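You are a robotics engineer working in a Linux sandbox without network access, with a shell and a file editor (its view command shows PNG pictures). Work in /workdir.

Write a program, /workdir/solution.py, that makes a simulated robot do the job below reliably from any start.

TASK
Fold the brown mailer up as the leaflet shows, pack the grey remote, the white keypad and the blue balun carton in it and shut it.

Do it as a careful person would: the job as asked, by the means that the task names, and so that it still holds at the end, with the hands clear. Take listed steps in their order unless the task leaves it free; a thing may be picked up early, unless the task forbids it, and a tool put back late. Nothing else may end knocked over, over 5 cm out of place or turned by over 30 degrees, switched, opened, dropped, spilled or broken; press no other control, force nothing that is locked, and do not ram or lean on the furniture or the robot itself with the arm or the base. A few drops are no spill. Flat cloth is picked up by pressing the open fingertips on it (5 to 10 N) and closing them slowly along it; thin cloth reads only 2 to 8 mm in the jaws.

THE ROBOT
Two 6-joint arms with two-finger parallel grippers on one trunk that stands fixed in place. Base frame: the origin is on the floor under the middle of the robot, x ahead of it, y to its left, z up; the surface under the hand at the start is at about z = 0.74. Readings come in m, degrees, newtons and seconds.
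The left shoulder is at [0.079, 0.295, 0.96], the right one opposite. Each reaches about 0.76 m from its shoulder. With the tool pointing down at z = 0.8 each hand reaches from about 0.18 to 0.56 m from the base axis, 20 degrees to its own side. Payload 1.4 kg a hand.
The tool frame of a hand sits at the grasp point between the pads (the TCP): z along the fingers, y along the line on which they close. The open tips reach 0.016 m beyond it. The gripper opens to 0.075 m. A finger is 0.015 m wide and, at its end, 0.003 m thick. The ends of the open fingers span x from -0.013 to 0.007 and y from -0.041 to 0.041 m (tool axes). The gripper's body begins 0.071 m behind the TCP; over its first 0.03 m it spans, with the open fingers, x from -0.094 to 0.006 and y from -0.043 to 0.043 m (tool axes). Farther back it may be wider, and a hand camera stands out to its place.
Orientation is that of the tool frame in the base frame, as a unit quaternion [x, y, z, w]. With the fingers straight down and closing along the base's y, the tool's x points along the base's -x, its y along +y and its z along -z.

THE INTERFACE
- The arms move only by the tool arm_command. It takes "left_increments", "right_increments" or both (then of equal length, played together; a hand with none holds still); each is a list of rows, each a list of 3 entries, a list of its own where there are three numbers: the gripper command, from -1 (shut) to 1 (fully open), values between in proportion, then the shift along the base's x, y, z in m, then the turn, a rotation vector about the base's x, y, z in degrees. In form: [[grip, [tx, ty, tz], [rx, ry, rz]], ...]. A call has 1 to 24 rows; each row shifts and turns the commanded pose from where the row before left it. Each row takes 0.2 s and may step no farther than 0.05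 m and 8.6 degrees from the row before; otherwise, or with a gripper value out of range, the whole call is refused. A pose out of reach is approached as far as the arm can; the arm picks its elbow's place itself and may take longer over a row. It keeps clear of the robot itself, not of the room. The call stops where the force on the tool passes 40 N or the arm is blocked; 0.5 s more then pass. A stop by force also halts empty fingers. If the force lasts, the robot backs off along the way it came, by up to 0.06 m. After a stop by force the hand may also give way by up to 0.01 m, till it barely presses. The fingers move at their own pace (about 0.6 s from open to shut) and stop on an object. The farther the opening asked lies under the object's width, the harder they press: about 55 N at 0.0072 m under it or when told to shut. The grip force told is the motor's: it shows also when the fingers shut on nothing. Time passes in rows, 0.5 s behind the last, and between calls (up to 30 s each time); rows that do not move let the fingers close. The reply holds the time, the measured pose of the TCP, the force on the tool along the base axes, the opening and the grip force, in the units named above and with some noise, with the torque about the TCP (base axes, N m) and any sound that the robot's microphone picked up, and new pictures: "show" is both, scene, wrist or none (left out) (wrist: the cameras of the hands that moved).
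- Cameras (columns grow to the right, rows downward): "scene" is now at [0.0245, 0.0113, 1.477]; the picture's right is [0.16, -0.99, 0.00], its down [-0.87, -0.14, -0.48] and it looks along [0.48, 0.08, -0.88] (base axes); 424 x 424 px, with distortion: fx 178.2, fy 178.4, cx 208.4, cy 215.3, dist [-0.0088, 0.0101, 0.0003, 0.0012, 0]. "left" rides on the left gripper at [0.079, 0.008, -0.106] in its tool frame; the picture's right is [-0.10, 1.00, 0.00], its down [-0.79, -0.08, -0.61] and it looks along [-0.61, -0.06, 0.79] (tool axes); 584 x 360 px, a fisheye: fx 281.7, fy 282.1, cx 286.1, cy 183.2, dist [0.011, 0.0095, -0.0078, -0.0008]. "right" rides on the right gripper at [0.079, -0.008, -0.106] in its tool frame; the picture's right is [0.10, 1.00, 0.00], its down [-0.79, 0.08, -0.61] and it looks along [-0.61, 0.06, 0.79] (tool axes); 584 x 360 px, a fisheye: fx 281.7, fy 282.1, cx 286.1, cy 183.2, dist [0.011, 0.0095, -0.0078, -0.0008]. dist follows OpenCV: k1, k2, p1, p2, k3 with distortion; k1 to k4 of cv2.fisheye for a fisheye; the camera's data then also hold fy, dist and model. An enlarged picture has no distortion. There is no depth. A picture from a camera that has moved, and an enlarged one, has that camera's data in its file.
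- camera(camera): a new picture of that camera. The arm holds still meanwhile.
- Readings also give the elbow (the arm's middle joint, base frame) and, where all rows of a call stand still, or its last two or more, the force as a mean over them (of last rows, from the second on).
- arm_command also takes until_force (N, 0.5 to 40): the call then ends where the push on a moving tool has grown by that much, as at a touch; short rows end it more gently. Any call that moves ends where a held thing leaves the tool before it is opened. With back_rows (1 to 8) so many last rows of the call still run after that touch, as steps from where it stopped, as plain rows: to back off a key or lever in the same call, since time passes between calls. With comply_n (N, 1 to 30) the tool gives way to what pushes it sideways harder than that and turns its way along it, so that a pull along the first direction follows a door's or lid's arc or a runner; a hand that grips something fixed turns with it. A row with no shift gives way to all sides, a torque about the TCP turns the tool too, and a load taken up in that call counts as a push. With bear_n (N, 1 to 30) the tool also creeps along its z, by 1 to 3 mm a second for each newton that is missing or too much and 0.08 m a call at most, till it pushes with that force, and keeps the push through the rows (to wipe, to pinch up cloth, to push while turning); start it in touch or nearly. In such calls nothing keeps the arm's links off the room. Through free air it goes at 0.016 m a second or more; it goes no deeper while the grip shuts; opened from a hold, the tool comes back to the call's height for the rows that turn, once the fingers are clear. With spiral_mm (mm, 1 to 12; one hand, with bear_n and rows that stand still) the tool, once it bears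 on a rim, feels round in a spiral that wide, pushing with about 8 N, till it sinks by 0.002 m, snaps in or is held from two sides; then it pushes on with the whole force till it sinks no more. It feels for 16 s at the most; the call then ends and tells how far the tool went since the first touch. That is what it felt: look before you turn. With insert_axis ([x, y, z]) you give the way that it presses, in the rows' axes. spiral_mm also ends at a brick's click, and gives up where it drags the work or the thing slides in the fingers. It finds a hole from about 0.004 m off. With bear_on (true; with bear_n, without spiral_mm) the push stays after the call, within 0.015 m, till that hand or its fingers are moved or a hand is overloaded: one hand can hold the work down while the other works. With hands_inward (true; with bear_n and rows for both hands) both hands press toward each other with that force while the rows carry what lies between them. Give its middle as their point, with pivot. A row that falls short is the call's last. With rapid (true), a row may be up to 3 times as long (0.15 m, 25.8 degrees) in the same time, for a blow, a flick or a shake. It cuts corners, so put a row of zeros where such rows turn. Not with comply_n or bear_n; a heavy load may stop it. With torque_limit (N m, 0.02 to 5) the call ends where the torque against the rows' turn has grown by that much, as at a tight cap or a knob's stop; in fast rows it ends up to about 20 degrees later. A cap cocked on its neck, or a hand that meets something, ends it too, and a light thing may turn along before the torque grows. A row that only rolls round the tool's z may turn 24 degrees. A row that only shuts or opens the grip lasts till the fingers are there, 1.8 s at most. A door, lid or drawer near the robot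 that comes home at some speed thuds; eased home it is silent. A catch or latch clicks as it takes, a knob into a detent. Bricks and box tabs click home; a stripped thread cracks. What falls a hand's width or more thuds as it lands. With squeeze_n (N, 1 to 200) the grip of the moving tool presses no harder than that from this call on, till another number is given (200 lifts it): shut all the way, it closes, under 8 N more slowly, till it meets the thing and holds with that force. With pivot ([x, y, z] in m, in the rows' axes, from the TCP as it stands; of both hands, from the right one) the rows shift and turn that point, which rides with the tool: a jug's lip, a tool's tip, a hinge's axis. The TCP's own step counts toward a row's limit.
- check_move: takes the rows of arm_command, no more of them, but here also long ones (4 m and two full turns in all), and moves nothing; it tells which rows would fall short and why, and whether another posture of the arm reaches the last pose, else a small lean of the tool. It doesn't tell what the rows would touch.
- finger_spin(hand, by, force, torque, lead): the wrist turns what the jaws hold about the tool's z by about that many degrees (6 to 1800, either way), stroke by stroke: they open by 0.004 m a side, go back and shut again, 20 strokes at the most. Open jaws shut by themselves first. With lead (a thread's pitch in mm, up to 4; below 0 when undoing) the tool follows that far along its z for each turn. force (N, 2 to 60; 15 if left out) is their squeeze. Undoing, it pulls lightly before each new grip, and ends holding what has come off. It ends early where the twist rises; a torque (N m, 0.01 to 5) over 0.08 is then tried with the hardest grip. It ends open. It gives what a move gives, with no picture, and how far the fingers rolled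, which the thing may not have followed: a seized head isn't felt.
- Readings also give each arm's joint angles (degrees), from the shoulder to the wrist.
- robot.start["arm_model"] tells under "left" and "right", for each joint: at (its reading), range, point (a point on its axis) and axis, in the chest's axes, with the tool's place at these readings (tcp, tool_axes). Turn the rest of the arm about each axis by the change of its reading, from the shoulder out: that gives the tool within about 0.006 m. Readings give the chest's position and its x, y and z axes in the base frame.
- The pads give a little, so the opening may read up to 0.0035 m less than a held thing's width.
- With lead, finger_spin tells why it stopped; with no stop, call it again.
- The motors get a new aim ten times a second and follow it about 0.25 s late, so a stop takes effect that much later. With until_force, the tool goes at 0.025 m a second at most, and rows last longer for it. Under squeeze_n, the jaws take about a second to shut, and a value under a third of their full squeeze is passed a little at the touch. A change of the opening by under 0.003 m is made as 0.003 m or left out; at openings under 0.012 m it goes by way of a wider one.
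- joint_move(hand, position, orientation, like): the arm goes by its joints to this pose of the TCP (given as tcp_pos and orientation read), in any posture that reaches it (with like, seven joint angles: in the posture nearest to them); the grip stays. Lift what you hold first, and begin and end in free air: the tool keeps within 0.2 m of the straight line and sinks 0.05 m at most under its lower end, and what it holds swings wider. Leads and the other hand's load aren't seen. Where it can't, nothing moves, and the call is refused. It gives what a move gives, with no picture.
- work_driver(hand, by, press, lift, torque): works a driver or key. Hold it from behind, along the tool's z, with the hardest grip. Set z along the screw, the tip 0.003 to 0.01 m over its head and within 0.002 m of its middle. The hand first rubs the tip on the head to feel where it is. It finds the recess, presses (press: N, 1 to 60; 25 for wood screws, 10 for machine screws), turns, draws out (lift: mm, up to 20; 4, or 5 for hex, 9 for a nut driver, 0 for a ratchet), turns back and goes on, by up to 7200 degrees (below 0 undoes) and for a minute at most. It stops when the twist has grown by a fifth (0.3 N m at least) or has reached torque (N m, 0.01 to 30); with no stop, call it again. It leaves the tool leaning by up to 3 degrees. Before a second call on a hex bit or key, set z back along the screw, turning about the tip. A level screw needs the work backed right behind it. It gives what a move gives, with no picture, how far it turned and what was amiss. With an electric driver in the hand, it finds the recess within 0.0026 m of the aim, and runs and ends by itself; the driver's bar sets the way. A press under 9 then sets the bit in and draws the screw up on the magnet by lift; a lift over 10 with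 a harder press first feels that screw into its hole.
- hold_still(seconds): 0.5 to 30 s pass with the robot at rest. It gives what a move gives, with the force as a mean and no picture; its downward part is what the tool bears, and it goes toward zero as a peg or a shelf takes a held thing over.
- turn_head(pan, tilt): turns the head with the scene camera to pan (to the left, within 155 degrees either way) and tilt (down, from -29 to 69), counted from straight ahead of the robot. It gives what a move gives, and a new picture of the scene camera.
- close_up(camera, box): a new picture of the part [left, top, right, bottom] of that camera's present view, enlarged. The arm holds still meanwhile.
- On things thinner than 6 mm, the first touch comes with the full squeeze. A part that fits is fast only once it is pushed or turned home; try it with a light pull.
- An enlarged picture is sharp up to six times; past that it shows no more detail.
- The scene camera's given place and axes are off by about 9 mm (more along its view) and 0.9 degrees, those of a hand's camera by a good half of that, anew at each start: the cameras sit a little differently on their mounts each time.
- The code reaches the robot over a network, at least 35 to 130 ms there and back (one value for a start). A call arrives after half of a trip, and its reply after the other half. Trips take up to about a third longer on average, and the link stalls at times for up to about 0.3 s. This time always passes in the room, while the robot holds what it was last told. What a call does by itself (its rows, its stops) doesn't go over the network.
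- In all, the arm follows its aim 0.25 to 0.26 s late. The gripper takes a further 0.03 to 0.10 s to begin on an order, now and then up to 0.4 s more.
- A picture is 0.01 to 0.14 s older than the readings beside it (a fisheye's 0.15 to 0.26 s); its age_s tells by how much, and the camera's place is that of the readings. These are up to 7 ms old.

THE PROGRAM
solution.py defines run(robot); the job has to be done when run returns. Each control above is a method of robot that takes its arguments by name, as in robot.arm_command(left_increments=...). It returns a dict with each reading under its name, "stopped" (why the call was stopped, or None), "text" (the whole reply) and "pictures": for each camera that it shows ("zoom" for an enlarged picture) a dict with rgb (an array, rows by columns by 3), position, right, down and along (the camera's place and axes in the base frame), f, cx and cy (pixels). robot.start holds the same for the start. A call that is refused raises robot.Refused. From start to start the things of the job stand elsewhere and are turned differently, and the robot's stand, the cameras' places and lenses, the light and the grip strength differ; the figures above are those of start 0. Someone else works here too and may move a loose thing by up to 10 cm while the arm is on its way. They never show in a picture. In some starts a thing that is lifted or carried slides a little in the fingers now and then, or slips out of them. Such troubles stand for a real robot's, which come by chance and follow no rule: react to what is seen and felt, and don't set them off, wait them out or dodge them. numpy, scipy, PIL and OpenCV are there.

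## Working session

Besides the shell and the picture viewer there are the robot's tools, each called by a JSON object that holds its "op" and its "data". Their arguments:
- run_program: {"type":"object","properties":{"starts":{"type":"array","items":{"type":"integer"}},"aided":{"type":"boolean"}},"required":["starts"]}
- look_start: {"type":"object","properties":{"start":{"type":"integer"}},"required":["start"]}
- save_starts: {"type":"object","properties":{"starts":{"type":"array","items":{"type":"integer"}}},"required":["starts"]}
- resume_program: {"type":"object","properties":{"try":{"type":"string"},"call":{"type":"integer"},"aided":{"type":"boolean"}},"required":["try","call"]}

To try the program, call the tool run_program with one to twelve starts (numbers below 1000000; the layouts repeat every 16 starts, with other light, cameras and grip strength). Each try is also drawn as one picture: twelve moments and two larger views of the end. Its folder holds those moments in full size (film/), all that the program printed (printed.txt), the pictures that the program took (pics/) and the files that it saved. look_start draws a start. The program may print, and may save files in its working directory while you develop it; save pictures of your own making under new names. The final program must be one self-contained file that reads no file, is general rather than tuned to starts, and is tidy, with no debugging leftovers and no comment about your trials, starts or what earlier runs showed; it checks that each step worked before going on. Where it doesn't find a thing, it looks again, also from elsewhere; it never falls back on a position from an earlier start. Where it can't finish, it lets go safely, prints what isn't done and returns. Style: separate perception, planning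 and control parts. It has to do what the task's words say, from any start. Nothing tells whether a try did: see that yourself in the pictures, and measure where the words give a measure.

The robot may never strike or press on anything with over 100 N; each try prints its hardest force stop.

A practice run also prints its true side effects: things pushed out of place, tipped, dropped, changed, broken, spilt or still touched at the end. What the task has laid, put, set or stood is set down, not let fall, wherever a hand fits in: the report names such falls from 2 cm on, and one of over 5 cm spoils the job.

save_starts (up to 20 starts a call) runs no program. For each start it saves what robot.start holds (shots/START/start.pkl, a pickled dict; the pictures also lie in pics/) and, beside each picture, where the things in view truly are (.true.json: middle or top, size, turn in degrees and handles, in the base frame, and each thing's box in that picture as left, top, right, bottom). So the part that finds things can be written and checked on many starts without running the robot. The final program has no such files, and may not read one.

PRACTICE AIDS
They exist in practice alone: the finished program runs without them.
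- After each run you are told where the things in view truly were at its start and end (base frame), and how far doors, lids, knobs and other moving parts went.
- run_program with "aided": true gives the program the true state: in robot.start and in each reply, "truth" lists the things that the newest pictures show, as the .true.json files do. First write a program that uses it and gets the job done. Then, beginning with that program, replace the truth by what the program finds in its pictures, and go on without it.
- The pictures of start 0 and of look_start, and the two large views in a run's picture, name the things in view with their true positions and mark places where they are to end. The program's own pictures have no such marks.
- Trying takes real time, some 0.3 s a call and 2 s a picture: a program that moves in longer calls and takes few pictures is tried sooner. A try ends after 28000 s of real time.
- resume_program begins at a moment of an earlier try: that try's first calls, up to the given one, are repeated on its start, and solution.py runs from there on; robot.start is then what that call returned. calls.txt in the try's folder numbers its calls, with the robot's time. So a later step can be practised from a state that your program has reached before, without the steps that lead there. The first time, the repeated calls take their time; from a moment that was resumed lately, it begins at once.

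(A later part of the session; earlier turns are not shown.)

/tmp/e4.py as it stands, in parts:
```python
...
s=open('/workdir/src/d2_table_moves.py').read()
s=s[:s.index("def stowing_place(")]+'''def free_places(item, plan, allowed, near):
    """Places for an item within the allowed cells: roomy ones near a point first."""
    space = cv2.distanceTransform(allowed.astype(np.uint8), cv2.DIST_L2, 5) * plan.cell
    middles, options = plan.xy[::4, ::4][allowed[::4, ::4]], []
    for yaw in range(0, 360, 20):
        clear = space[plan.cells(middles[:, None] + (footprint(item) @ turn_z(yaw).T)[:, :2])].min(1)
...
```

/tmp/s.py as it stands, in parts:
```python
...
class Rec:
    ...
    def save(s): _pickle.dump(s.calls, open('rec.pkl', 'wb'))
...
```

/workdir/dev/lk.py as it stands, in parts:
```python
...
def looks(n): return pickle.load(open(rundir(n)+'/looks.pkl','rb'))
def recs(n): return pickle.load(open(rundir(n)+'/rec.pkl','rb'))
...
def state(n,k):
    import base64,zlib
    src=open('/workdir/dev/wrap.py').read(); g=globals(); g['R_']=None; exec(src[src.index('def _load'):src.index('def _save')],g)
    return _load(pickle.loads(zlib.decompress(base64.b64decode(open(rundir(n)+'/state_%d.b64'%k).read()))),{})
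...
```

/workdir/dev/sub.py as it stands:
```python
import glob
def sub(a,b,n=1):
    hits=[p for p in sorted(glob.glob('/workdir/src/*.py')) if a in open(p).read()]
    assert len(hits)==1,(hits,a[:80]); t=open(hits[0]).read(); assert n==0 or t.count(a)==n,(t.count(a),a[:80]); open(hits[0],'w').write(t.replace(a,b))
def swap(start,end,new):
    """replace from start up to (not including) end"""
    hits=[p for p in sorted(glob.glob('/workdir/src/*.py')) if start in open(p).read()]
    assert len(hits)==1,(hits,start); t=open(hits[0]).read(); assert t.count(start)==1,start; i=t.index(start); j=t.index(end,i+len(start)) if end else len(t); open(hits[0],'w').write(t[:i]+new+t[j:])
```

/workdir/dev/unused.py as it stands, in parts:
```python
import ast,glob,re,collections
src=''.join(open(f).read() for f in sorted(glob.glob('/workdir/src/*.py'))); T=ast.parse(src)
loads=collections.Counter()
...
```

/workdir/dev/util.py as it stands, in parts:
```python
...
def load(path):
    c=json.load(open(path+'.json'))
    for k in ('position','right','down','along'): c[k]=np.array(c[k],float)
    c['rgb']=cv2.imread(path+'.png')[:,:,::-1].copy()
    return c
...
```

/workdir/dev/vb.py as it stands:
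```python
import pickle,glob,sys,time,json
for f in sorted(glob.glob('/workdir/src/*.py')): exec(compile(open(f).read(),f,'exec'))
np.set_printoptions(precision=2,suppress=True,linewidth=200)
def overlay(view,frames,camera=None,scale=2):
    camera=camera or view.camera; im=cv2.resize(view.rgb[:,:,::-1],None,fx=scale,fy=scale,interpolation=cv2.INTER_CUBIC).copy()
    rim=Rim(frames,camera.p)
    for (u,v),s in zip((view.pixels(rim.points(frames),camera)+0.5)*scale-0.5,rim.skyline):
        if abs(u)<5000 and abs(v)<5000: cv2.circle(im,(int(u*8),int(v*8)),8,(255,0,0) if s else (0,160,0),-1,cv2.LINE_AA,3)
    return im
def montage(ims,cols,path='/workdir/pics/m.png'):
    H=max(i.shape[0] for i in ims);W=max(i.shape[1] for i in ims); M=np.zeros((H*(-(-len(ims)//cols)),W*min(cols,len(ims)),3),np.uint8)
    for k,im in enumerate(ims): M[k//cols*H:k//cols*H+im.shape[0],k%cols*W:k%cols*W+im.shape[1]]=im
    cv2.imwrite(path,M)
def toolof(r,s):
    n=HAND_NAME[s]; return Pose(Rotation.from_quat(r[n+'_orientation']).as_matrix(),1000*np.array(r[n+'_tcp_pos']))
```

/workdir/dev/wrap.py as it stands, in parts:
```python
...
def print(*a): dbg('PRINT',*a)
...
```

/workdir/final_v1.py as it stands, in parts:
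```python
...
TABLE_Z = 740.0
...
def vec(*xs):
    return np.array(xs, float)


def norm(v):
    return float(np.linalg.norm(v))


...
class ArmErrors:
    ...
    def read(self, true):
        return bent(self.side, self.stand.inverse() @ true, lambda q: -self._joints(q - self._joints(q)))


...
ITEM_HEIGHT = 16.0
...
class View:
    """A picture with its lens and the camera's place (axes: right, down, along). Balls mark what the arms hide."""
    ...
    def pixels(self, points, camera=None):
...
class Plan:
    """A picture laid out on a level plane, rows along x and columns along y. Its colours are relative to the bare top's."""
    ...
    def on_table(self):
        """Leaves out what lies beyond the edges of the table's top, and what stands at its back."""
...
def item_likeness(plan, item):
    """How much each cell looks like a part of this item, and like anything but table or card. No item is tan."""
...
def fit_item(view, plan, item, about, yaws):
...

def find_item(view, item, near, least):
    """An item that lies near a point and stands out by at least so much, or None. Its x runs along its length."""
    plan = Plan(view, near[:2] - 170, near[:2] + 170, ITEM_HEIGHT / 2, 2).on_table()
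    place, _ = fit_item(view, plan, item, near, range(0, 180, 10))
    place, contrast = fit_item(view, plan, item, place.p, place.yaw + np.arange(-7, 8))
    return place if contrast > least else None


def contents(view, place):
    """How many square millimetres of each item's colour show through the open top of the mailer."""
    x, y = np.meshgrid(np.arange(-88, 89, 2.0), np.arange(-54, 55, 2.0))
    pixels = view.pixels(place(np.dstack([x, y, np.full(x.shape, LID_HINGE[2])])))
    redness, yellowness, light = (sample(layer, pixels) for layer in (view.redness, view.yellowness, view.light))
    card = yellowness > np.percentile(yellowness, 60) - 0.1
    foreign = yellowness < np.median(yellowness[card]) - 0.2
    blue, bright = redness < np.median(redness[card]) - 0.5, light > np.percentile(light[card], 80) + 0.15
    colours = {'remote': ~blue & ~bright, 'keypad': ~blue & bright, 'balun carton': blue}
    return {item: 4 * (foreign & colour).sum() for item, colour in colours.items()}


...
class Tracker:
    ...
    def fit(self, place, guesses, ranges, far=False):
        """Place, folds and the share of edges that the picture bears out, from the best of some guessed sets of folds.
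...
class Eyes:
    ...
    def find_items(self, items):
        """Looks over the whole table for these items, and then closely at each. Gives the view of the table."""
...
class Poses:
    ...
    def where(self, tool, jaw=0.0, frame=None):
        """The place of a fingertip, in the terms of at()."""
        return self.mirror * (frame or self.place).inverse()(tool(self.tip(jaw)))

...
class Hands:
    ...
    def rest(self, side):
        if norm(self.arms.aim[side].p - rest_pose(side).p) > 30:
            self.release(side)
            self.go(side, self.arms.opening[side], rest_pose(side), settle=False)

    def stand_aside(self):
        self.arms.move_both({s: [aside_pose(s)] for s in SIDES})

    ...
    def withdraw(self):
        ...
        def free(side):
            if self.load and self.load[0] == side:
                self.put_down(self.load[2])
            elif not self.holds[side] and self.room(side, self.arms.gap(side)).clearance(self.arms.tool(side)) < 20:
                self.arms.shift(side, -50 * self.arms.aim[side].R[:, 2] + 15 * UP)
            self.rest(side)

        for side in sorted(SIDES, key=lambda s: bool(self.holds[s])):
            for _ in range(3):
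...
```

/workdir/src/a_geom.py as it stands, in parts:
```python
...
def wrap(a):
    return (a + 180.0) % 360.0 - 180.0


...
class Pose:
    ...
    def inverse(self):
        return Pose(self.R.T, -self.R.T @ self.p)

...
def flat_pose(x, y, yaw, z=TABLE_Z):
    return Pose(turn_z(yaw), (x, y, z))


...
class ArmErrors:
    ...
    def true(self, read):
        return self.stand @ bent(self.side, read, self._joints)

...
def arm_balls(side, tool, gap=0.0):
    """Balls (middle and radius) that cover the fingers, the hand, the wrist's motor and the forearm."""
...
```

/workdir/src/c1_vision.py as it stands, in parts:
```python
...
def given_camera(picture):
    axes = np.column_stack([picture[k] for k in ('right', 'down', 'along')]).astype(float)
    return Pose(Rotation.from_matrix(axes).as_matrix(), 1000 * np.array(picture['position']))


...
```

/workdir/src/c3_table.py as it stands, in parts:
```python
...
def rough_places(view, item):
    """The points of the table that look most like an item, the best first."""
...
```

```bash
cd /workdir && sed -n 7,117p src/c3_table.py; sed -n 24,78p src/c1_vision.py; cat runs/133_start52013/pics/507_left.json; echo; sed -n 1,30p dev/it2.py
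```

```text
def ramp(values, zero, one):
    return np.clip((values - zero) / (one - zero), 0, 1)


class Plan:
    """A picture laid out on a level plane, rows along x and columns along y. Its colours are relative to the bare top's."""

    def __init__(self, view, low, high, height, cell):
        self.low, self.height, self.cell = np.array(low, float), height, cell
        self.xy = np.stack(np.meshgrid(*(np.arange(a, b, cell) for a, b in zip(low, high)), indexing='ij'), -1).astype(float)
        pixels = view.pixels(np.dstack([self.xy, np.full(self.xy.shape[:2], TABLE_Z + height)]))
        redness, yellowness, light, self.green = (sample(np.where(view.hidden, np.float32(np.nan), layer), pixels) for layer in (
            view.redness, view.yellowness, view.light, view.rgb[..., 1].astype(np.float32)))
        self.hidden = sample(view.hidden.astype(np.float32), pixels) > 0
        if np.isfinite(light).mean() < 0.02:
            raise Setback('the table is not in sight')
        top = light > np.nanpercentile(light, 75) - 0.5
        top &= yellowness < np.percentile(yellowness[top], 35) + 0.07
        self.redness, self.yellowness, self.light = (layer - np.median(layer[top]) for layer in (redness, yellowness, light))

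    def cells(self, points):
        index = np.clip(np.round((points[..., :2] - self.low) / self.cell), 0, np.array(self.xy.shape[:2]) - 1).astype(int)
        return index[..., 0], index[..., 1]

    def leave_out(self, mask):
        for layer in (self.redness, self.yellowness, self.light):
            layer[mask] = np.nan

    def on_table(self):
        """Leaves out what lies beyond the edges of the table's top, and what stands at its back."""
        bare = ((self.yellowness > -0.055) | (self.green > 250)) & (self.light > -0.6)
        bare = cv2.morphologyEx(bare.astype(np.uint8), cv2.MORPH_OPEN, self.disc(8))
        _, labels, sizes, _ = cv2.connectedComponentsWithStats(bare)
        large = 1 + np.flatnonzero(sizes[1:, cv2.CC_STAT_AREA] > 0.1 * bare.sum())
        bay = int(150 / self.cell)
        top = np.pad(np.isin(labels, large) | self.hidden, bay).astype(np.uint8)
        self.leave_out(grey_closing(top, (bay, bay))[bay:-bay, bay:-bay] == 0)
        return self

    def backdrop(self, layer):
        """A layer without the small things in it."""
        coarse = np.clip(100 * np.nan_to_num(layer) + 128.5, 0, 255).astype(np.uint8)
        return (cv2.medianBlur(coarse, 2 * int(60 / self.cell) + 1) - 128.0) / 100

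    def disc(self, radius):
        return cv2.getStructuringElement(cv2.MORPH_ELLIPSE, (2 * int(radius / self.cell) + 1,) * 2)

    def covered(self, outlines, margin):
        """The cells within a margin of these convex outlines."""
        area = np.zeros(self.light.shape, np.uint8)
        for outline in outlines:
            cv2.fillConvexPoly(area, np.round((outline[:, :2] - self.low) / self.cell).astype(np.int32)[:, ::-1].copy(), 1)
        return cv2.dilate(area, self.disc(margin)) > 0

    def stencil(self, outlines, margin):
        """Outlines about the origin, filled, as a square picture."""
        half = int((max(np.abs(outline[:, :2]).max() for outline in outlines) + margin) / self.cell) + 1
        picture = np.zeros((8 * half + 4,) * 2, np.uint8)
        for outline in outlines:
            corners = 4 * (outline[:, 1::-1] / self.cell + half) + 1.5
            cv2.fillPoly(picture, [np.round(16 * corners).astype(np.int32)], 255, shift=4)
        return cv2.resize(picture, (2 * half + 1,) * 2, interpolation=cv2.INTER_AREA).astype(np.float32) / 255

    def best_fit(self, likeness, clutter, outlines_at, yaws, band):
        """The place where a shape holds most likeness and has least clutter round it, and that contrast, up to 1."""
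        seen, fits = np.isfinite(self.light).astype(np.float32), []
        for yaw in yaws:
            inside = self.stencil(outlines_at(yaw), band)
            shares = [cv2.filter2D(np.nan_to_num(layer).astype(np.float32), -1, part, borderType=cv2.BORDER_CONSTANT)
                      / np.maximum(cv2.filter2D(seen, -1, part, borderType=cv2.BORDER_CONSTANT), 0.8 * part.sum())
                      for layer, part in ((likeness, inside), (clutter, cv2.dilate(inside, self.disc(band)) - inside))]
            contrast = shares[0] - shares[1]
            cell = np.unravel_index(contrast.argmax(), contrast.shape)
            fits.append((flat_pose(*self.xy[cell], yaw), float(contrast[cell])))
        return max(fits, key=lambda fit: fit[1])


def table_plan(view, height):
    return Plan(view, (170, -660), (860, 580), height, 4)


def find_blank(view):
    """The flat blank, anywhere on the table, or None."""
    plan = table_plan(view, CARD)
    card = ramp(plan.redness + plan.yellowness, 0.08, 0.2) * (plan.light > -0.9)
    place, contrast = plan.best_fit(card, card, lambda yaw: blank_outlines(flat_pose(0, 0, yaw)), range(0, 360, 4), 20)
    return place if contrast > 0.45 else None


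def item_likeness(plan, item):
    """How much each cell looks like a part of this item, and like anything but table or card. No item is tan."""
    foreign = ramp(np.minimum(plan.backdrop(plan.yellowness), 0) - plan.yellowness, 0.03, 0.09)
    weight, size = np.nan_to_num(foreign), (2 * int(22 / plan.cell) + 1,) * 2
    blue, dark, bright = (cv2.blur(weight * mask, size) / (cv2.blur(weight, size) + 0.02) for mask in (
        plan.redness < -0.27, plan.light < -0.06, plan.light - plan.backdrop(plan.light) > -0.15))
    shade = {'remote': ramp(blue, 0.35, 0.2) * ramp(dark, 0.4, 0.65),
             'keypad': ramp(blue, 0.15, 0.03) * ramp(bright, 0.3, 0.6) * ramp(dark, 0.9, 0.65),
             'balun carton': ramp(blue, 0.12, 0.3)}
    clutter = np.maximum(foreign, ramp(plan.yellowness, -0.07, -0.12))
    return foreign * shade[item], clutter * ramp(plan.light, 0.12, 0) if item == 'remote' else clutter


def fit_item(view, plan, item, about, yaws):
    eye = view.camera.p - (*about[:2], TABLE_Z)

    def silhouette(yaw):
        corners = item_corners(item) @ turn_z(yaw).T
        corners = np.vstack([eye + (corners - eye) * (eye[2] - plan.height) / (eye[2] - z) for z in (0, ITEM_HEIGHT)])
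        return [corners[ConvexHull(corners[:, :2]).vertices]]
    return plan.best_fit(*item_likeness(plan, item), silhouette, yaws, 3 * plan.cell + 4)

def given_camera(picture):
    axes = np.column_stack([picture[k] for k in ('right', 'down', 'along')]).astype(float)
    return Pose(Rotation.from_matrix(axes).as_matrix(), 1000 * np.array(picture['position']))


class View:
    """A picture with its lens and the camera's place (axes: right, down, along). Balls mark what the arms hide."""

    def __init__(self, picture, camera=None, balls=()):
        self.rgb = np.asarray(picture['rgb'])
        self.camera = camera or given_camera(picture)
        self.focus = vec(picture['f'], picture.get('fy', picture['f']))
        self.centre = vec(picture['cx'], picture['cy'])
        self.fisheye = picture.get('model') == 'fisheye'
        self.distortion = np.array(picture.get('dist', np.zeros(5)), float)
        smooth = np.log(cv2.GaussianBlur(self.rgb.astype(np.float32), (0, 0), 0.7) + 8)
        self.redness = smooth[..., 0] - smooth[..., 1]
        self.yellowness = smooth[..., 1] - smooth[..., 2]
        self.light = smooth.mean(-1)
        self.grey = cv2.GaussianBlur(self.rgb.astype(np.float32).mean(-1), (0, 0), 0.7)
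        self.hidden = self._behind(balls)
        dark = self.light < np.percentile(self.light, 80) - 1.15
        self.card_redness = np.where(dark | self.hidden, np.float32(np.nan), self.redness)

    def _behind(self, balls):
        mask, angles = np.zeros(self.light.shape, np.uint8), np.arange(0, 360, 20)
        for *middle, radius in balls:
            sight = vec(*middle) - self.camera.p
            if sight @ self.camera.R[:, 2] > radius + 10:
                across = unit(np.cross(sight, self.camera.R[:, 1]))
                ring = middle + radius * (np.outer(cos(angles), across) + np.outer(sin(angles), np.cross(unit(sight), across)))
                cv2.fillConvexPoly(mask, np.clip(self.pixels(ring), -9999, 9999).astype(np.int32), 1)
        return mask > 0

    def pixels(self, points, camera=None):
        x, y, z = np.moveaxis((camera or self.camera).inverse()(points), -1, 0)
        k = self.distortion
        if self.fisheye:
            r = np.hypot(x, y) + 1e-9
            t = np.arctan2(r, z)
            scale = np.minimum(t, 1.6) * (1 + np.polyval([k[3], k[2], k[1], k[0], 0], np.minimum(t, 1.3) ** 2)) / r
            a, b = x * scale, y * scale
        else:
            a, b = x / np.maximum(z, 1), y / np.maximum(z, 1)
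            r2 = a * a + b * b
            scale = 1 + r2 * (k[0] + r2 * (k[1] + r2 * k[4]))
            a, b = (a * scale + 2 * k[2] * a * b + k[3] * (r2 + 2 * a * a),
                    b * scale + 2 * k[3] * a * b + k[2] * (r2 + 2 * b * b))
        return np.stack([a, b], -1) * self.focus + self.centre

    def normals(self, points, directions, camera=None):
        """Pixels of edge points and the unit directions in the picture across those edges."""
        pixels = self.pixels(points, camera)
        return pixels, rows_unit(self.pixels(points + directions, camera) - pixels)

{"position": [0.4269, 0.4649, 0.928], "right": [0.2132, 0.977, -0.01], "down": [0.6099, -0.125, 0.7825], "along": [0.7632, -0.173, -0.6225], "f": 281.7, "cx": 286.1, "cy": 183.2, "fy": 282.1, "dist": [0.011, 0.0095, -0.0078, -0.0008], "model": "fisheye", "age_s": 0.19}
exec(open('/workdir/dev/it.py').read())
TN={'remote':'grey remote','keypad':'white keypad','balun carton':'blue balun carton'}
for d in sorted(glob.glob('/workdir/runs/%s*'%sys.argv[1])):
    run=d.split('/')[-1]; R=recs(run); ks=sorted(int(f.split('_')[-1][:-4]) for f in glob.glob(d+'/state_*.b64')); k,job,G,*_=state(run,[k for k in ks if k>0][0]); E=job.eyes; lookn={L['n'] for L in looks(run)}; out=[]; cs=[]
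    for c in R:
        if not c['pics'] or c['n']<[k for k in ks if k>0][0]-3 or c['n'] in lookn or c['name']=='turn_head': continue
        p=picture(run,c['n']); tr={i:G['gauge']@flat_pose(1000*t['centre'][0],1000*t['centre'][1],t['yaw']+90) for i in TN for t in [c['items'].get(TN[i])] if t}
        if c['name']=='camera':
            s=1 if c['kw']['camera']=='right' else -1; T=job.arms.errors[s].true(toolof(R[c['n']-1]['r'],s)); v=View(p,T@E.mounts[s],(arm_balls(s,T,75)+(0,0,0,-3))[:10]); its=[min(tr,key=lambda i:norm(tr[i].p[:2]-T.p[:2]))]; whole=False
        else:
            v=View(p,given_camera(p)@E.correction); b=c['kw']['box']; whole=b[2]-b[0]>200
            its=list(tr) if whole else [min(tr,key=lambda i:norm(v.pixels(tr[i].p)-212))]
        for i in its:
            if norm(tr[i].p[:2]-1000*np.array(c['box']['centre'][:2]))<40 and c['ang'].get('front',0)>50: continue
            if whole:
                ps=list(rough_places(v,i)); rank=[norm(q[:2]-tr[i].p[:2])<40 for q in ps]
                if not rank[0]: out.append('#%d %s rank %s'%(c['n'],i,rank))
                for q,ok in zip(ps,rank):
                    P=find_item(v,i,q)
                    if P and norm(P.p[:2]-tr[i].p[:2])>20: out.append('#%d %s FALSE %s %.2f'%(c['n'],i,P.p[:2],find_item.contrast))
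            else:
                P=find_item(v,i,tr[i].p+(10,-10,0)); cs.append(find_item.contrast)
                if not P: out.append('#%d %s miss %.2f'%(c['n'],i,find_item.contrast))
                else:
                    e=tr[i].inverse()@P
                    if abs(e.p[1])>4 or abs(e.p[0])>7 or abs(wrap(e.yaw,180))>6: out.append('#%d %s %s err %.0f %.0f %.0f'%(c['n'],c['name'][:3],i,*e.p[:2],wrap(e.yaw,180)))
    print(run,len(cs),'min %.2f'%min(cs),'; '.join(out)[:900])
```

```bash
cd /workdir && cat > dev/fi.py <<'EOF'
import json, sys
exec(open('/workdir/final_v1.py').read() if len(sys.argv) < 2 else ''.join(open(f).read() for f in sorted(__import__('glob').glob('/workdir/src/*.py'))))
from PIL import Image
def pic(f):
    p = json.load(open(f + '.json')); p['rgb'] = np.array(Image.open(f + '.png').convert('RGB')); return p
rows = []
for f, item, near in (('runs/133_start52013/pics/507_left', 'remote', (529, 445, 741)), ('runs/133_start52013/pics/522_left', 'remote', (529, 445, 741)),
                      ('runs/133_start52006/pics/119_right', 'balun carton', (274, -84, 741)), ('runs/133_start52006/pics/142_right', 'balun carton', (274, -84, 741))):
    v = View(pic(f)); near = vec(*near)
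    raw = Plan(v, near[:2] - 170, near[:2] + 170, ITEM_HEIGHT / 2, 2)
    px = v.pixels(np.dstack([raw.xy, np.full(raw.xy.shape[:2], TABLE_Z + 7)])).astype(np.float32)
    rgb = cv2.remap(v.rgb, px[..., 0], px[..., 1], cv2.INTER_LINEAR)
    plan = Plan(v, near[:2] - 170, near[:2] + 170, ITEM_HEIGHT / 2, 2).on_table()
    place, c = fit_item(v, plan, item, near, range(0, 180, 10)); place, c = fit_item(v, plan, item, place.p, place.yaw + np.arange(-7, 8))
    print(f, place.p, place.yaw, c)
    like, clut = item_likeness(plan, item)
    g = lambda a: np.where(np.isfinite(a)[..., None], np.repeat((255 * np.clip(np.nan_to_num(a), 0, 1)).astype(np.uint8)[..., None], 3, 2), np.uint8([120, 0, 0]))
    rows.append(np.hstack([rgb, g(0.5 + 3 * raw.yellowness), g(0.5 + 0.5 * raw.light), g(like), g(clut)]))
Image.fromarray(cv2.resize(np.vstack(rows), None, fx=1.3, fy=1.3)).save('/tmp/s.png')
EOF
python3 dev/fi.py
```

```text
runs/133_start52013/pics/507_left [531. 429. 740.] 167.0 0.22963017225265503
runs/133_start52013/pics/522_left [531. 429. 740.] 162.0 0.2814635634422302
runs/133_start52006/pics/119_right [ 332. -232.  740.] 52.99999999999999 1.4625531288293812e-16
runs/133_start52006/pics/142_right [ 362. -214.  740.] 67.0 1.48633860808167e-16
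```

View /tmp/s.png

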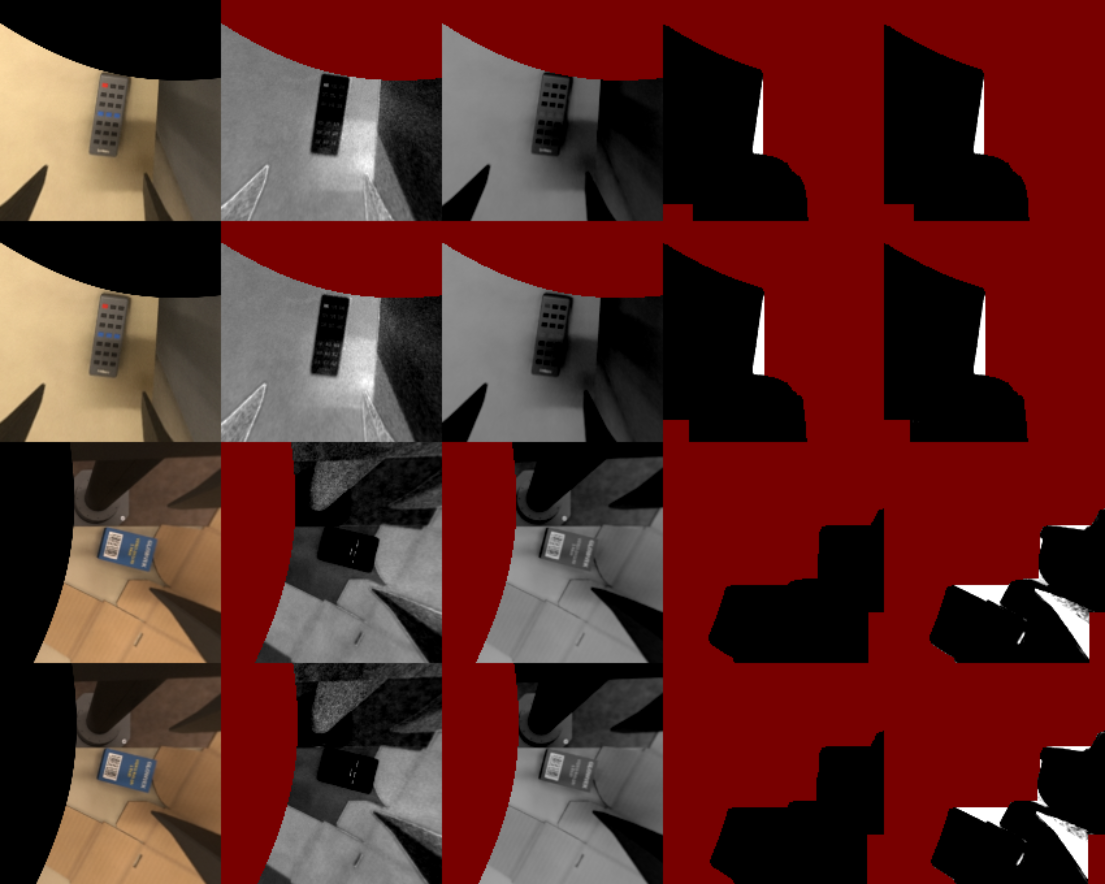

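```bash
cd /workdir && cat > dev/fi2.py <<'EOF'
import json, sys
exec(open('/workdir/final_v1.py').read())
from PIL import Image
def pic(f):
    p = json.load(open(f + '.json')); p['rgb'] = np.array(Image.open(f + '.png').convert('RGB')); return p
d='runs/133_start52006/pics/'
rows=[]
for n in (104,107,108,109,110,111,121,122,123,124,128,129,130,131,132,133,134,135,151,152,153,154,155,156):
    v = View(pic(d+'%03d_zoom'%n)); item='balun carton'
    if v.focus[0]<500:
        g=rough_places(v,item); print(n,'whole',[next(g)[:2] for _ in range(3)]); continue
    c=v.camera; ray=c.R@vec(*((vec(212,212)-v.centre)/v.focus),1); near=c.p+ray*(741-c.p[2])/ray[2]
    if norm(near[:2]-(274,-84))>60: print(n,'elsewhere',near[:2].round()); continue
    raw = Plan(v, near[:2] - 170, near[:2] + 170, ITEM_HEIGHT / 2, 2)
    px = v.pixels(np.dstack([raw.xy, np.full(raw.xy.shape[:2], TABLE_Z + 7)])).astype(np.float32)
    rgb = cv2.remap(v.rgb, px[..., 0], px[..., 1], cv2.INTER_LINEAR)
    plan = Plan(v, near[:2] - 170, near[:2] + 170, ITEM_HEIGHT / 2, 2).on_table()
    place, c = fit_item(v, plan, item, near, range(0, 180, 10)); place, c = fit_item(v, plan, item, place.p, place.yaw + np.arange(-7, 8))
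    print(n, place.p.round(), place.yaw, round(c,2))
    like, clut = item_likeness(plan, item)
    g = lambda a: np.where(np.isfinite(a)[..., None], np.repeat((255 * np.clip(np.nan_to_num(a), 0, 1)).astype(np.uint8)[..., None], 3, 2), np.uint8([120, 0, 0]))
    rows.append(np.hstack([rgb, g(0.5 + 3 * raw.yellowness), g(0.5 + 0.5 * raw.light), g(like), g(clut)]))
Image.fromarray(np.vstack(rows[:3])).save('/tmp/s.png')
EOF
python3 dev/fi2.py; sed -n 148,175p src/c3_table.py; cat dev/it.py | head -30; cat dev/util.py | head -60
```

```text
104 whole [array([302., -56.]), array([506., 148.]), array([506., 148.])]
107 elsewhere [356. 371.]
108 elsewhere [ 508. -387.]
109 [389. 104. 740.] 92.0 0.0
110 elsewhere [856. 602.]
111 elsewhere [856. 602.]
121 whole [array([302., -56.]), array([534., 108.]), array([534., 108.])]
122 [323. 110. 740.] 91.0 0.0
123 elsewhere [332. 591.]
124 elsewhere [332. 591.]
128 whole [array([302., -56.]), array([ 506., -104.]), array([ 506., -104.])]
129 elsewhere [418.  21.]
130 whole [array([302., -56.]), array([510., 156.]), array([510., 156.])]
131 elsewhere [356. 371.]
132 elsewhere [ 508. -387.]
133 [389. 106. 740.] 87.0 0.0
134 elsewhere [505.  84.]
135 elsewhere [505.  84.]
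151 whole [array([302., -56.]), array([490.,  84.]), array([490.,  84.])]
152 elsewhere [418.  21.]
153 whole [array([298., -56.]), array([354., 556.]), array([366., 572.])]
154 elsewhere [356. 371.]
155 elsewhere [ 508. -387.]
156 [401. 106. 740.] -1.0 0.0
def free_table(view, items):
    """The table's plan and the cells of its top that hold nothing but the mailer and the items (name: place)."""
    plan = table_plan(view, 0)
    free = ((plan.yellowness > -0.055) | (plan.green > 250) & (plan.yellowness > -0.09)) & (plan.light > -0.8)
    for item, place in items.items():
        local = np.abs(place.inverse()(np.dstack([plan.xy, np.full(free.shape, TABLE_Z)]))[..., :2])
        free |= (local < np.array(ITEMS[item]) / 2 + 18).all(-1) & (plan.backdrop(plan.light) > -0.6)
    free = cv2.morphologyEx(cv2.medianBlur(free.astype(np.uint8), 3), cv2.MORPH_OPEN, plan.disc(12))
    _, labels, sizes, _ = cv2.connectedComponentsWithStats(free)
    return plan, labels == 1 + sizes[1:, cv2.CC_STAT_AREA].argmax()
exec(open('/workdir/dev/lk.py').read().split("if __name__")[0])
import os
def picture(run,n):
    fs=sorted(glob.glob(rundir(run)+'/pics/*.png'))[3:]; ns=[c['n'] for c in recs(run) if c['pics'] and c['n']>0]; f=fs[ns.index(n)]
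    d=json.load(open(f[:-3]+'json')); d['rgb']=cv2.imread(f)[:,:,::-1].copy(); d['file']=f; return d
import numpy as np, cv2, json
def load(path):
    c=json.load(open(path+'.json'))
    for k in ('position','right','down','along'): c[k]=np.array(c[k],float)
    c['rgb']=cv2.imread(path+'.png')[:,:,::-1].copy()
    return c
def project(c,X):
    d=np.asarray(X,float)-c['position']
    x=d@c['right'];y=d@c['down'];z=d@c['along']
    fy=c.get('fy',c['f'])
    if c.get('model')=='fisheye':
        r=np.hypot(x,y)+1e-12; th=np.arctan2(r,z); k=c['dist']; t2=th*th
        td=th*(1+t2*(k[0]+t2*(k[1]+t2*(k[2]+t2*k[3]))))
        a=x/r*td;b=y/r*td
    else:
        a=x/z;b=y/z
        if c.get('model')=='radial':
            k1,k2,p1,p2,k3=c['dist'];r2=a*a+b*b;g=1+r2*(k1+r2*(k2+r2*k3))
            a,b=a*g+2*p1*a*b+p2*(r2+2*a*a),b*g+p1*(r2+2*b*b)+2*p2*a*b
    return np.stack([c['cx']+c['f']*a,c['cy']+fy*b],-1)
def ortho(c,centre,yaw,z,xr,yr,res):
    xs=np.arange(xr[0],xr[1],res);ys=np.arange(yr[1],yr[0],-res)
    U,V=np.meshgrid(xs,ys);a=np.radians(yaw)
    X=np.stack([centre[0]+U*np.cos(a)-V*np.sin(a),centre[1]+U*np.sin(a)+V*np.cos(a),np.full_like(U,z)],-1)
    p=project(c,X).astype(np.float32)
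    return cv2.remap(c['rgb'],p[...,0],p[...,1],cv2.INTER_CUBIC)
```

View /tmp/s.png

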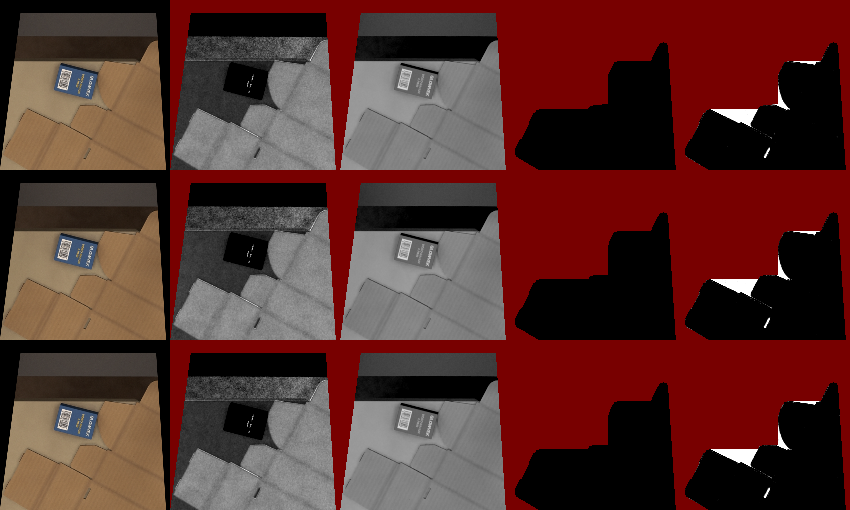

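```bash
cd /workdir && python3 - <<'EOF'
exec(open('/workdir/dev/sub.py').read())
sub('''Its colours are relative to the bare top's."""

    def __init__(self, view, low, high, height, cell):''','''Its colours are relative to the bare top's,
    which is taken to show at this percentile of yellowness: paper lies under it and card over it."""

    def __init__(self, view, low, high, height, cell, percentile=35):''')
sub("np.percentile(yellowness[top], 35) + 0.07","np.percentile(yellowness[top], percentile) + 0.07")
swap("def find_item(view, item, near, least):","def contents(view, place):",'''def find_item(view, item, near, least):
    """An item that lies near a point and stands out by at least so much, or None. Its x runs along its length.
    A shadow may pass for the table's edge, and card may fill most of a close view, so the view is read in three ways."""
    def plan(percentile):
        return Plan(view, near[:2] - 170, near[:2] + 170, ITEM_HEIGHT / 2, 2, percentile)

    readings = [plan(35).on_table(), plan(35), plan(10).on_table()]
    fits = [(*fit_item(view, reading, item, near, range(0, 180, 10)), reading) for reading in readings]
    place, _, clearest = max(fits, key=lambda fit: fit[1])
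    place, contrast = fit_item(view, clearest, item, place.p, place.yaw + np.arange(-7, 8))
    return place if contrast > least else None


''')
sub('''                self.rest(side)
                eyes.find_items([item])''','''                self.rest(side)
                self.stand_aside()
                eyes.find_items([item])''')
EOF
diff <(cat src/*.py) final_v1.py | head -60; sed -n 1,32p dev/lk.py | cut -c1-220; ls -d runs/12[0-7]_* | wc -l; nproc
```

```text
592,593c592
<     """A picture laid out on a level plane, rows along x and columns along y. Its colours are relative to the bare top's,
<     which is taken to show at this percentile of yellowness: paper lies under it and card over it."""
---
>     """A picture laid out on a level plane, rows along x and columns along y. Its colours are relative to the bare top's."""
595c594
<     def __init__(self, view, low, high, height, cell, percentile=35):
---
>     def __init__(self, view, low, high, height, cell):
605c604
<         top &= yellowness < np.percentile(yellowness[top], percentile) + 0.07
---
>         top &= yellowness < np.percentile(yellowness[top], 35) + 0.07
710,718c709,712
<     """An item that lies near a point and stands out by at least so much, or None. Its x runs along its length.
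<     A shadow may pass for the table's edge, and card may fill most of a close view, so the view is read in three ways."""
<     def plan(percentile):
<         return Plan(view, near[:2] - 170, near[:2] + 170, ITEM_HEIGHT / 2, 2, percentile)
< 
<     readings = [plan(35).on_table(), plan(35), plan(10).on_table()]
<     fits = [(*fit_item(view, reading, item, near, range(0, 180, 10)), reading) for reading in readings]
<     place, _, clearest = max(fits, key=lambda fit: fit[1])
<     place, contrast = fit_item(view, clearest, item, place.p, place.yaw + np.arange(-7, 8))
---
>     """An item that lies near a point and stands out by at least so much, or None. Its x runs along its length."""
>     plan = Plan(view, near[:2] - 170, near[:2] + 170, ITEM_HEIGHT / 2, 2).on_table()
>     place, _ = fit_item(view, plan, item, near, range(0, 180, 10))
>     place, contrast = fit_item(view, plan, item, place.p, place.yaw + np.arange(-7, 8))
1729d1722
<                 self.stand_aside()
exec(open('/workdir/dev/vb.py').read())
def short(n): return n if isinstance(n,str) else {'front ear':'fear','back ear':'bear'}.get(n[0],n[0])+'RL'[n[1]<0]
def rundir(n): return sorted(glob.glob('/workdir/runs/%s*'%n))[0]
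def looks(n): return pickle.load(open(rundir(n)+'/looks.pkl','rb'))
def recs(n): return pickle.load(open(rundir(n)+'/rec.pkl','rb'))
def viewof(L):
    rgb=cv2.imdecode(L['png'],1); R,p=L['cam']
    v=View(dict(rgb=rgb,f=L['f'][0],fy=L['f'][1],cx=L['c'][0],cy=L['c'][1],**L.get('lens',{})),Pose(R,p))
    v.hidden=np.unpackbits(L['hidden'])[:rgb.shape[0]*rgb.shape[1]].reshape(rgb.shape[:2])>0; v.card_redness[v.hidden]=np.nan
    return v
def state(n,k):
    import base64,zlib
    src=open('/workdir/dev/wrap.py').read(); g=globals(); g['R_']=None; exec(src[src.index('def _load'):src.index('def _save')],g)
    return _load(pickle.loads(zlib.decompress(base64.b64decode(open(rundir(n)+'/state_%d.b64'%k).read()))),{})
if __name__=='__main__' and len(sys.argv)>2 and sys.argv[0].endswith('lk.py'):
    ims=[]
    for a in sys.argv[1:]:
        if '_' in a: run_=a; continue
        L=[L for L in looks(run_) if L['n']==int(a.rstrip('r'))][0]; v=viewof(L); R,p,f,q=L['out']
        ims.append(v.rgb[:,:,::-1].copy() if a[-1]=='r' else overlay(v,panel_frames(Pose(R,p),f),scale=1))
    montage(ims,3)
30
2
```

```bash
cd /workdir && cat > dev/it4.py <<'EOF'
exec(open('/workdir/dev/it.py').read())
TN={'remote':'grey remote','keypad':'white keypad','balun carton':'blue balun carton'}
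res=[]
for d in sorted(sum((glob.glob('/workdir/runs/%s*'%a) for a in sys.argv[2:]),[])):
    run=d.split('/')[-1]
    try:
        R=recs(run); ks=sorted(int(f.split('_')[-1][:-4]) for f in glob.glob(d+'/state_*.b64')); k0=[k for k in ks if k>0][0]; k,job,G,*_=state(run,k0)
        if R[0]['n']>1: continue
    except Exception as e:
        continue
    E=job.eyes; lookn={L['n'] for L in looks(run)}
    fs=sorted(glob.glob(d+'/pics/*.png'))[3:]; ns=[c['n'] for c in R if c['pics'] and c['n']>0]
    for c in R:
        if not c['pics'] or c['n']<k0-3 or c['n'] in lookn or c['name']=='turn_head': continue
        f=fs[ns.index(c['n'])]; p=json.load(open(f[:-3]+'json')); p['rgb']=cv2.imread(f)[:,:,::-1].copy()
        tr={i:G['gauge']@flat_pose(1000*t['centre'][0],1000*t['centre'][1],t['yaw']+90) for i in TN for t in [c['items'].get(TN[i])] if t}
        if c['name']=='camera':
            s=1 if c['kw']['camera']=='right' else -1; T=job.arms.errors[s].true(toolof(R[c['n']-1]['r'],s)); v=View(p,T@E.mounts[s],(arm_balls(s,T,75)+(0,0,0,-3))[:10]); near=T.p*(1,1,0)+(0,0,TABLE_Z)
        else:
            v=View(p,given_camera(p)@E.correction); b=c['kw']['box']
            if b[2]-b[0]>200: continue
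            cam=v.camera; ray=cam.R@vec(*((vec(212,212)-v.centre)/v.focus),1); near=cam.p+ray*(TABLE_Z-cam.p[2])/ray[2]
        for i in TN:
            out=[]
            try:
                mk=lambda q: Plan(v,near[:2]-170,near[:2]+170,ITEM_HEIGHT/2,2,q)
                for pl in (mk(35).on_table(),mk(35),mk(10).on_table()):
                    P,c0=fit_item(v,pl,i,near,range(0,180,10)); c1=c0
                    if c0>0.4: P,c1=fit_item(v,pl,i,P.p,P.yaw+np.arange(-7,8))
                    e=tr[i].inverse()@P if i in tr else None
                    out.append((c0,c1,None if e is None else (e.p[0],e.p[1],wrap(e.yaw,180)),P.p[:2]))
            except Setback: continue
            res.append(dict(f=f,kind=c['name'],item=i,dist=norm(tr[i].p[:2]-near[:2]) if i in tr else 999,out=out,box=1000*np.array(c['box']['centre'][:2]) if c.get('box') else None,front=c['ang'].get('front',0),true=tr[i].p if i in tr else None))
pickle.dump(res,open(sys.argv[1],'wb')); print(len(res))
EOF
cat dev/vb.py | head -5 | cut -c1-200; (OMP_NUM_THREADS=1 timeout 560 python3 dev/it4.py /tmp/r1.pkl 127 126 125 124 & OMP_NUM_THREADS=1 timeout 560 python3 dev/it4.py /tmp/r2.pkl 123 122 121 120; wait)
```

```text
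import pickle,glob,sys,time,json
for f in sorted(glob.glob('/workdir/src/*.py')): exec(compile(open(f).read(),f,'exec'))
np.set_printoptions(precision=2,suppress=True,linewidth=200)
def overlay(view,frames,camera=None,scale=2):
    camera=camera or view.camera; im=cv2.resize(view.rgb[:,:,::-1],None,fx=scale,fy=scale,interpolation=cv2.INTER_CUBIC).copy()Traceback (most recent call last):
  File "/workdir/dev/it4.py", line 31, in <module>
    out.append((c0,c1,None if e is None else (e.p[0],e.p[1],wrap(e.yaw,180)),P.p[:2]))
                                                            ~~~~^^^^^^^^^^^
TypeError: wrap() takes 1 positional argument but 2 were given
Traceback (most recent call last):
  File "/workdir/dev/it4.py", line 31, in <module>
    out.append((c0,c1,None if e is None else (e.p[0],e.p[1],wrap(e.yaw,180)),P.p[:2]))
                                                            ~~~~^^^^^^^^^^^
TypeError: wrap() takes 1 positional argument but 2 were given
```

```bash
cd /workdir && sed -i 's/wrap(e.yaw,180)/(e.yaw+90)%180-90/' dev/it4.py && (OMP_NUM_THREADS=1 timeout 570 python3 dev/it4.py /tmp/r1.pkl 127 126 125 124 & OMP_NUM_THREADS=1 timeout 570 python3 dev/it4.py /tmp/r2.pkl 123 122 121 120; wait)
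```

```text
(no output)
```

```bash
cd /workdir && cat > dev/it5.py <<'EOF'
import pickle, sys, numpy as np
res=sum((pickle.load(open(f,'rb')) for f in sys.argv[1:]),[])
def inbox(r,P): return r['front']>50 and r['box'] is not None and np.linalg.norm(P-r['box'])<100
for name,pick in (('old',lambda o:o[0]),('best',lambda o:max(o,key=lambda x:x[0]))):
    for kind,least in (('camera',0.52),('close_up',0.62)):
        hit=miss=0; errs=[]; false=[]; fmax=0
        for r in res:
            if r['kind']!=kind: continue
            c0,c,e,P=pick(r['out'])
            if inbox(r,P): continue
            good=e is not None and np.hypot(e[0],e[1])<25
            if not good and e is not None: fmax=max(fmax,c)
            if c>least and good: hit+=1; errs.append(np.abs(e)) if r['dist']<60 else None
            elif c>least: false.append((r['f'][14:29]+r['f'][-14:],r['item'],round(c,2),None if e is None else np.round(e),P.round()))
            elif r['dist']<60 and not inbox(r,r['true'][:2]): miss+=1
        errs=np.array(errs)
        print(name,kind,'hit',hit,'miss',miss,'false',len(false),'fmax %.2f'%fmax,'err p50',np.percentile(errs,50,0).round(1),'p95',np.percentile(errs,95,0).round(1),'max',errs.max(0).round(1))
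        for f in false[:7]: print('   ',*f)
EOF
python3 dev/it5.py /tmp/r1.pkl /tmp/r2.pkl
```

```text
Traceback (most recent call last):
  File "/workdir/dev/it5.py", line 2, in <module>
    res=sum((pickle.load(open(f,'rb')) for f in sys.argv[1:]),[])
  File "/workdir/dev/it5.py", line 2, in <genexpr>
    res=sum((pickle.load(open(f,'rb')) for f in sys.argv[1:]),[])
                         ~~~~^^^^^^^^
FileNotFoundError: [Errno 2] No such file or directory: '/tmp/r1.pkl'
```

```bash
cd /workdir && cat > /tmp/tm.py <<'EOF'
exec(open('/workdir/dev/vb.py').read())
from PIL import Image
def pic(f):
    p = json.load(open(f + '.json')); p['rgb'] = np.array(Image.open(f + '.png').convert('RGB')); return p
for f, item, near in (('runs/133_start52013/pics/507_left', 'remote', (529, 445, 741)), ('runs/133_start52013/pics/522_left', 'remote', (529, 445, 741)),
                      ('runs/133_start52006/pics/119_right', 'balun carton', (274, -84, 741)), ('runs/133_start52006/pics/109_zoom', 'balun carton', (300, -56, 741)), ('runs/133_start52006/pics/156_zoom', 'balun carton', (300, -56, 741))):
    v=View(pic(f)); t=time.process_time(); P=find_item(v,item,vec(*near),0.62); print(f[-22:],P and (P.p,P.yaw),'%.2f s'%(time.process_time()-t))
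EOF
python3 /tmp/tm.py; sed -i 's/^exec(open(.\/workdir\/dev\/it.py.).read())/&; cv2.setNumThreads(1)/' dev/it4.py; (OMP_NUM_THREADS=1 python3 dev/it4.py /tmp/r1.pkl 127 126 125 124 & OMP_NUM_THREADS=1 python3 dev/it4.py /tmp/r2.pkl 123 122 121 120; wait); python3 dev/it5.py /tmp/r1.pkl /tmp/r2.pkl
```

```text
art52013/pics/507_left (array([529., 443., 740.]), np.float64(171.0)) 0.55 s
art52013/pics/522_left (array([533., 441., 740.]), np.float64(171.0)) 0.54 s
rt52006/pics/119_right (array([268., -62., 740.]), np.float64(76.0)) 0.48 s
art52006/pics/109_zoom (array([294., -74., 740.]), np.float64(76.0)) 0.48 s
art52006/pics/156_zoom (array([294., -74., 740.]), np.float64(76.0)) 0.50 s
Still running in the background as job /tmp/bash_jobs.1000/7c8cac6dcb58 (pid 20371).
```

```bash
cd /tmp/bash_jobs.1000/7c8cac6dcb58; tail -n +6 stdout | cut -c1-220; tail -12 stderr; ls -la /tmp/r?.pkl
```

```text
1278
Traceback (most recent call last):
  File "/workdir/dev/it4.py", line 18, in <module>
    s=1 if c['kw']['camera']=='right' else -1; T=job.arms.errors[s].true(toolof(R[c['n']-1]['r'],s)); v=View(p,T@E.mounts[s],(arm_balls(s,T,75)+(0,0,0,-3))[:10]); near=T.p*(1,1,0)+(0,0,TABLE_Z)
                                                                                ~^^^^^^^^^^
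IndexError: list index out of range
Traceback (most recent call last):
  File "/workdir/dev/it5.py", line 2, in <module>
    res=sum((pickle.load(open(f,'rb')) for f in sys.argv[1:]),[])
  File "/workdir/dev/it5.py", line 2, in <genexpr>
    res=sum((pickle.load(open(f,'rb')) for f in sys.argv[1:]),[])
                         ~~~~^^^^^^^^
FileNotFoundError: [Errno 2] No such file or directory: '/tmp/r2.pkl'
-rw-r--r-- 1 agent agent 702153 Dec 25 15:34 /tmp/r1.pkl
```

```bash
cd /workdir && python3 dev/it5.py /tmp/r1.pkl | cut -c1-200
```

```text
old camera hit 155 miss 3 false 6 fmax 0.60 err p50 [1.9 1.7 0.5] p95 [5.1 4.9 1.9] max [11.4  7.5  2.9]
    124_start172/pis/056_left.png keypad 0.56 [-136.  288.  -83.] [ 288. -124.]
    127_start187/pi/508_right.png balun carton 0.54 [31.  0. 49.] [ 515. -508.]
    127_start187/pi/546_right.png balun carton 0.52 [ 26.  -6. -88.] [ 521. -512.]
    127_start188/pis/057_left.png keypad 0.53 [-135.  286.  -83.] [ 291. -128.]
    127_start190/pis/057_left.png keypad 0.6 [-205. -157.   15.] [ 334. -126.]
    127_start190/pi/598_right.png remote 0.56 [345. 251.   6.] [ 668. -330.]
old close_up hit 338 miss 1 false 0 fmax 0.61 err p50 [1.3 1.1 1.1] p95 [3.7 5.6 6.3] max [6.5 6.6 6.5]
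best camera hit 161 miss 3 false 15 fmax 0.71 err p50 [1.8 1.8 0.5] p95 [5.1 4.9 1.9] max [11.4  7.5  2.9]
    124_start161/pis/056_left.png keypad 0.58 [231. 254.  48.] [ 212. -140.]
    124_start161/pi/470_right.png remote 0.53 [-445.  251.    7.] [ 165. -459.]
    124_start164/pi/581_right.png remote 0.57 [ 301. -256.   -2.] [ 155. -311.]
    124_start164/pi/594_right.png remote 0.53 [ 340. -258.   15.] [ 155. -350.]
    124_start167/pis/058_left.png remote 0.71 [ 36. 141.  53.] [308. 118.]
    124_start172/pis/056_left.png keypad 0.56 [-136.  288.  -83.] [ 288. -124.]
    124_start175/pis/057_left.png keypad 0.56 [ 162. -164.  -49.] [ 262. -221.]
best close_up hit 360 miss 1 false 9 fmax 0.85 err p50 [1.3 1.1 0.9] p95 [4.6 5.6 6.3] max [6.5 6.6 6.5]
    124_start164/pis/101_zoom.png remote 0.84 [-445.  416.  -14.] [ 154. -166.]
    124_start164/pis/166_zoom.png remote 0.84 [-447.  417.  -14.] [ 154. -168.]
    124_start164/pis/516_zoom.png remote 0.85 [-459.  419.  -14.] [ 155. -181.]
    124_start164/pis/548_zoom.png remote 0.85 [ 171. -251.   -2.] [ 155. -181.]
    124_start164/pis/578_zoom.png remote 0.85 [ 171. -251.   -2.] [ 155. -181.]
    124_start164/pis/616_zoom.png remote 0.77 [ 174. -253.   -2.] [ 153. -183.]
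    124_start172/pis/097_zoom.png keypad 0.62 [ -6. 533.   9.] [340. 148.]
```

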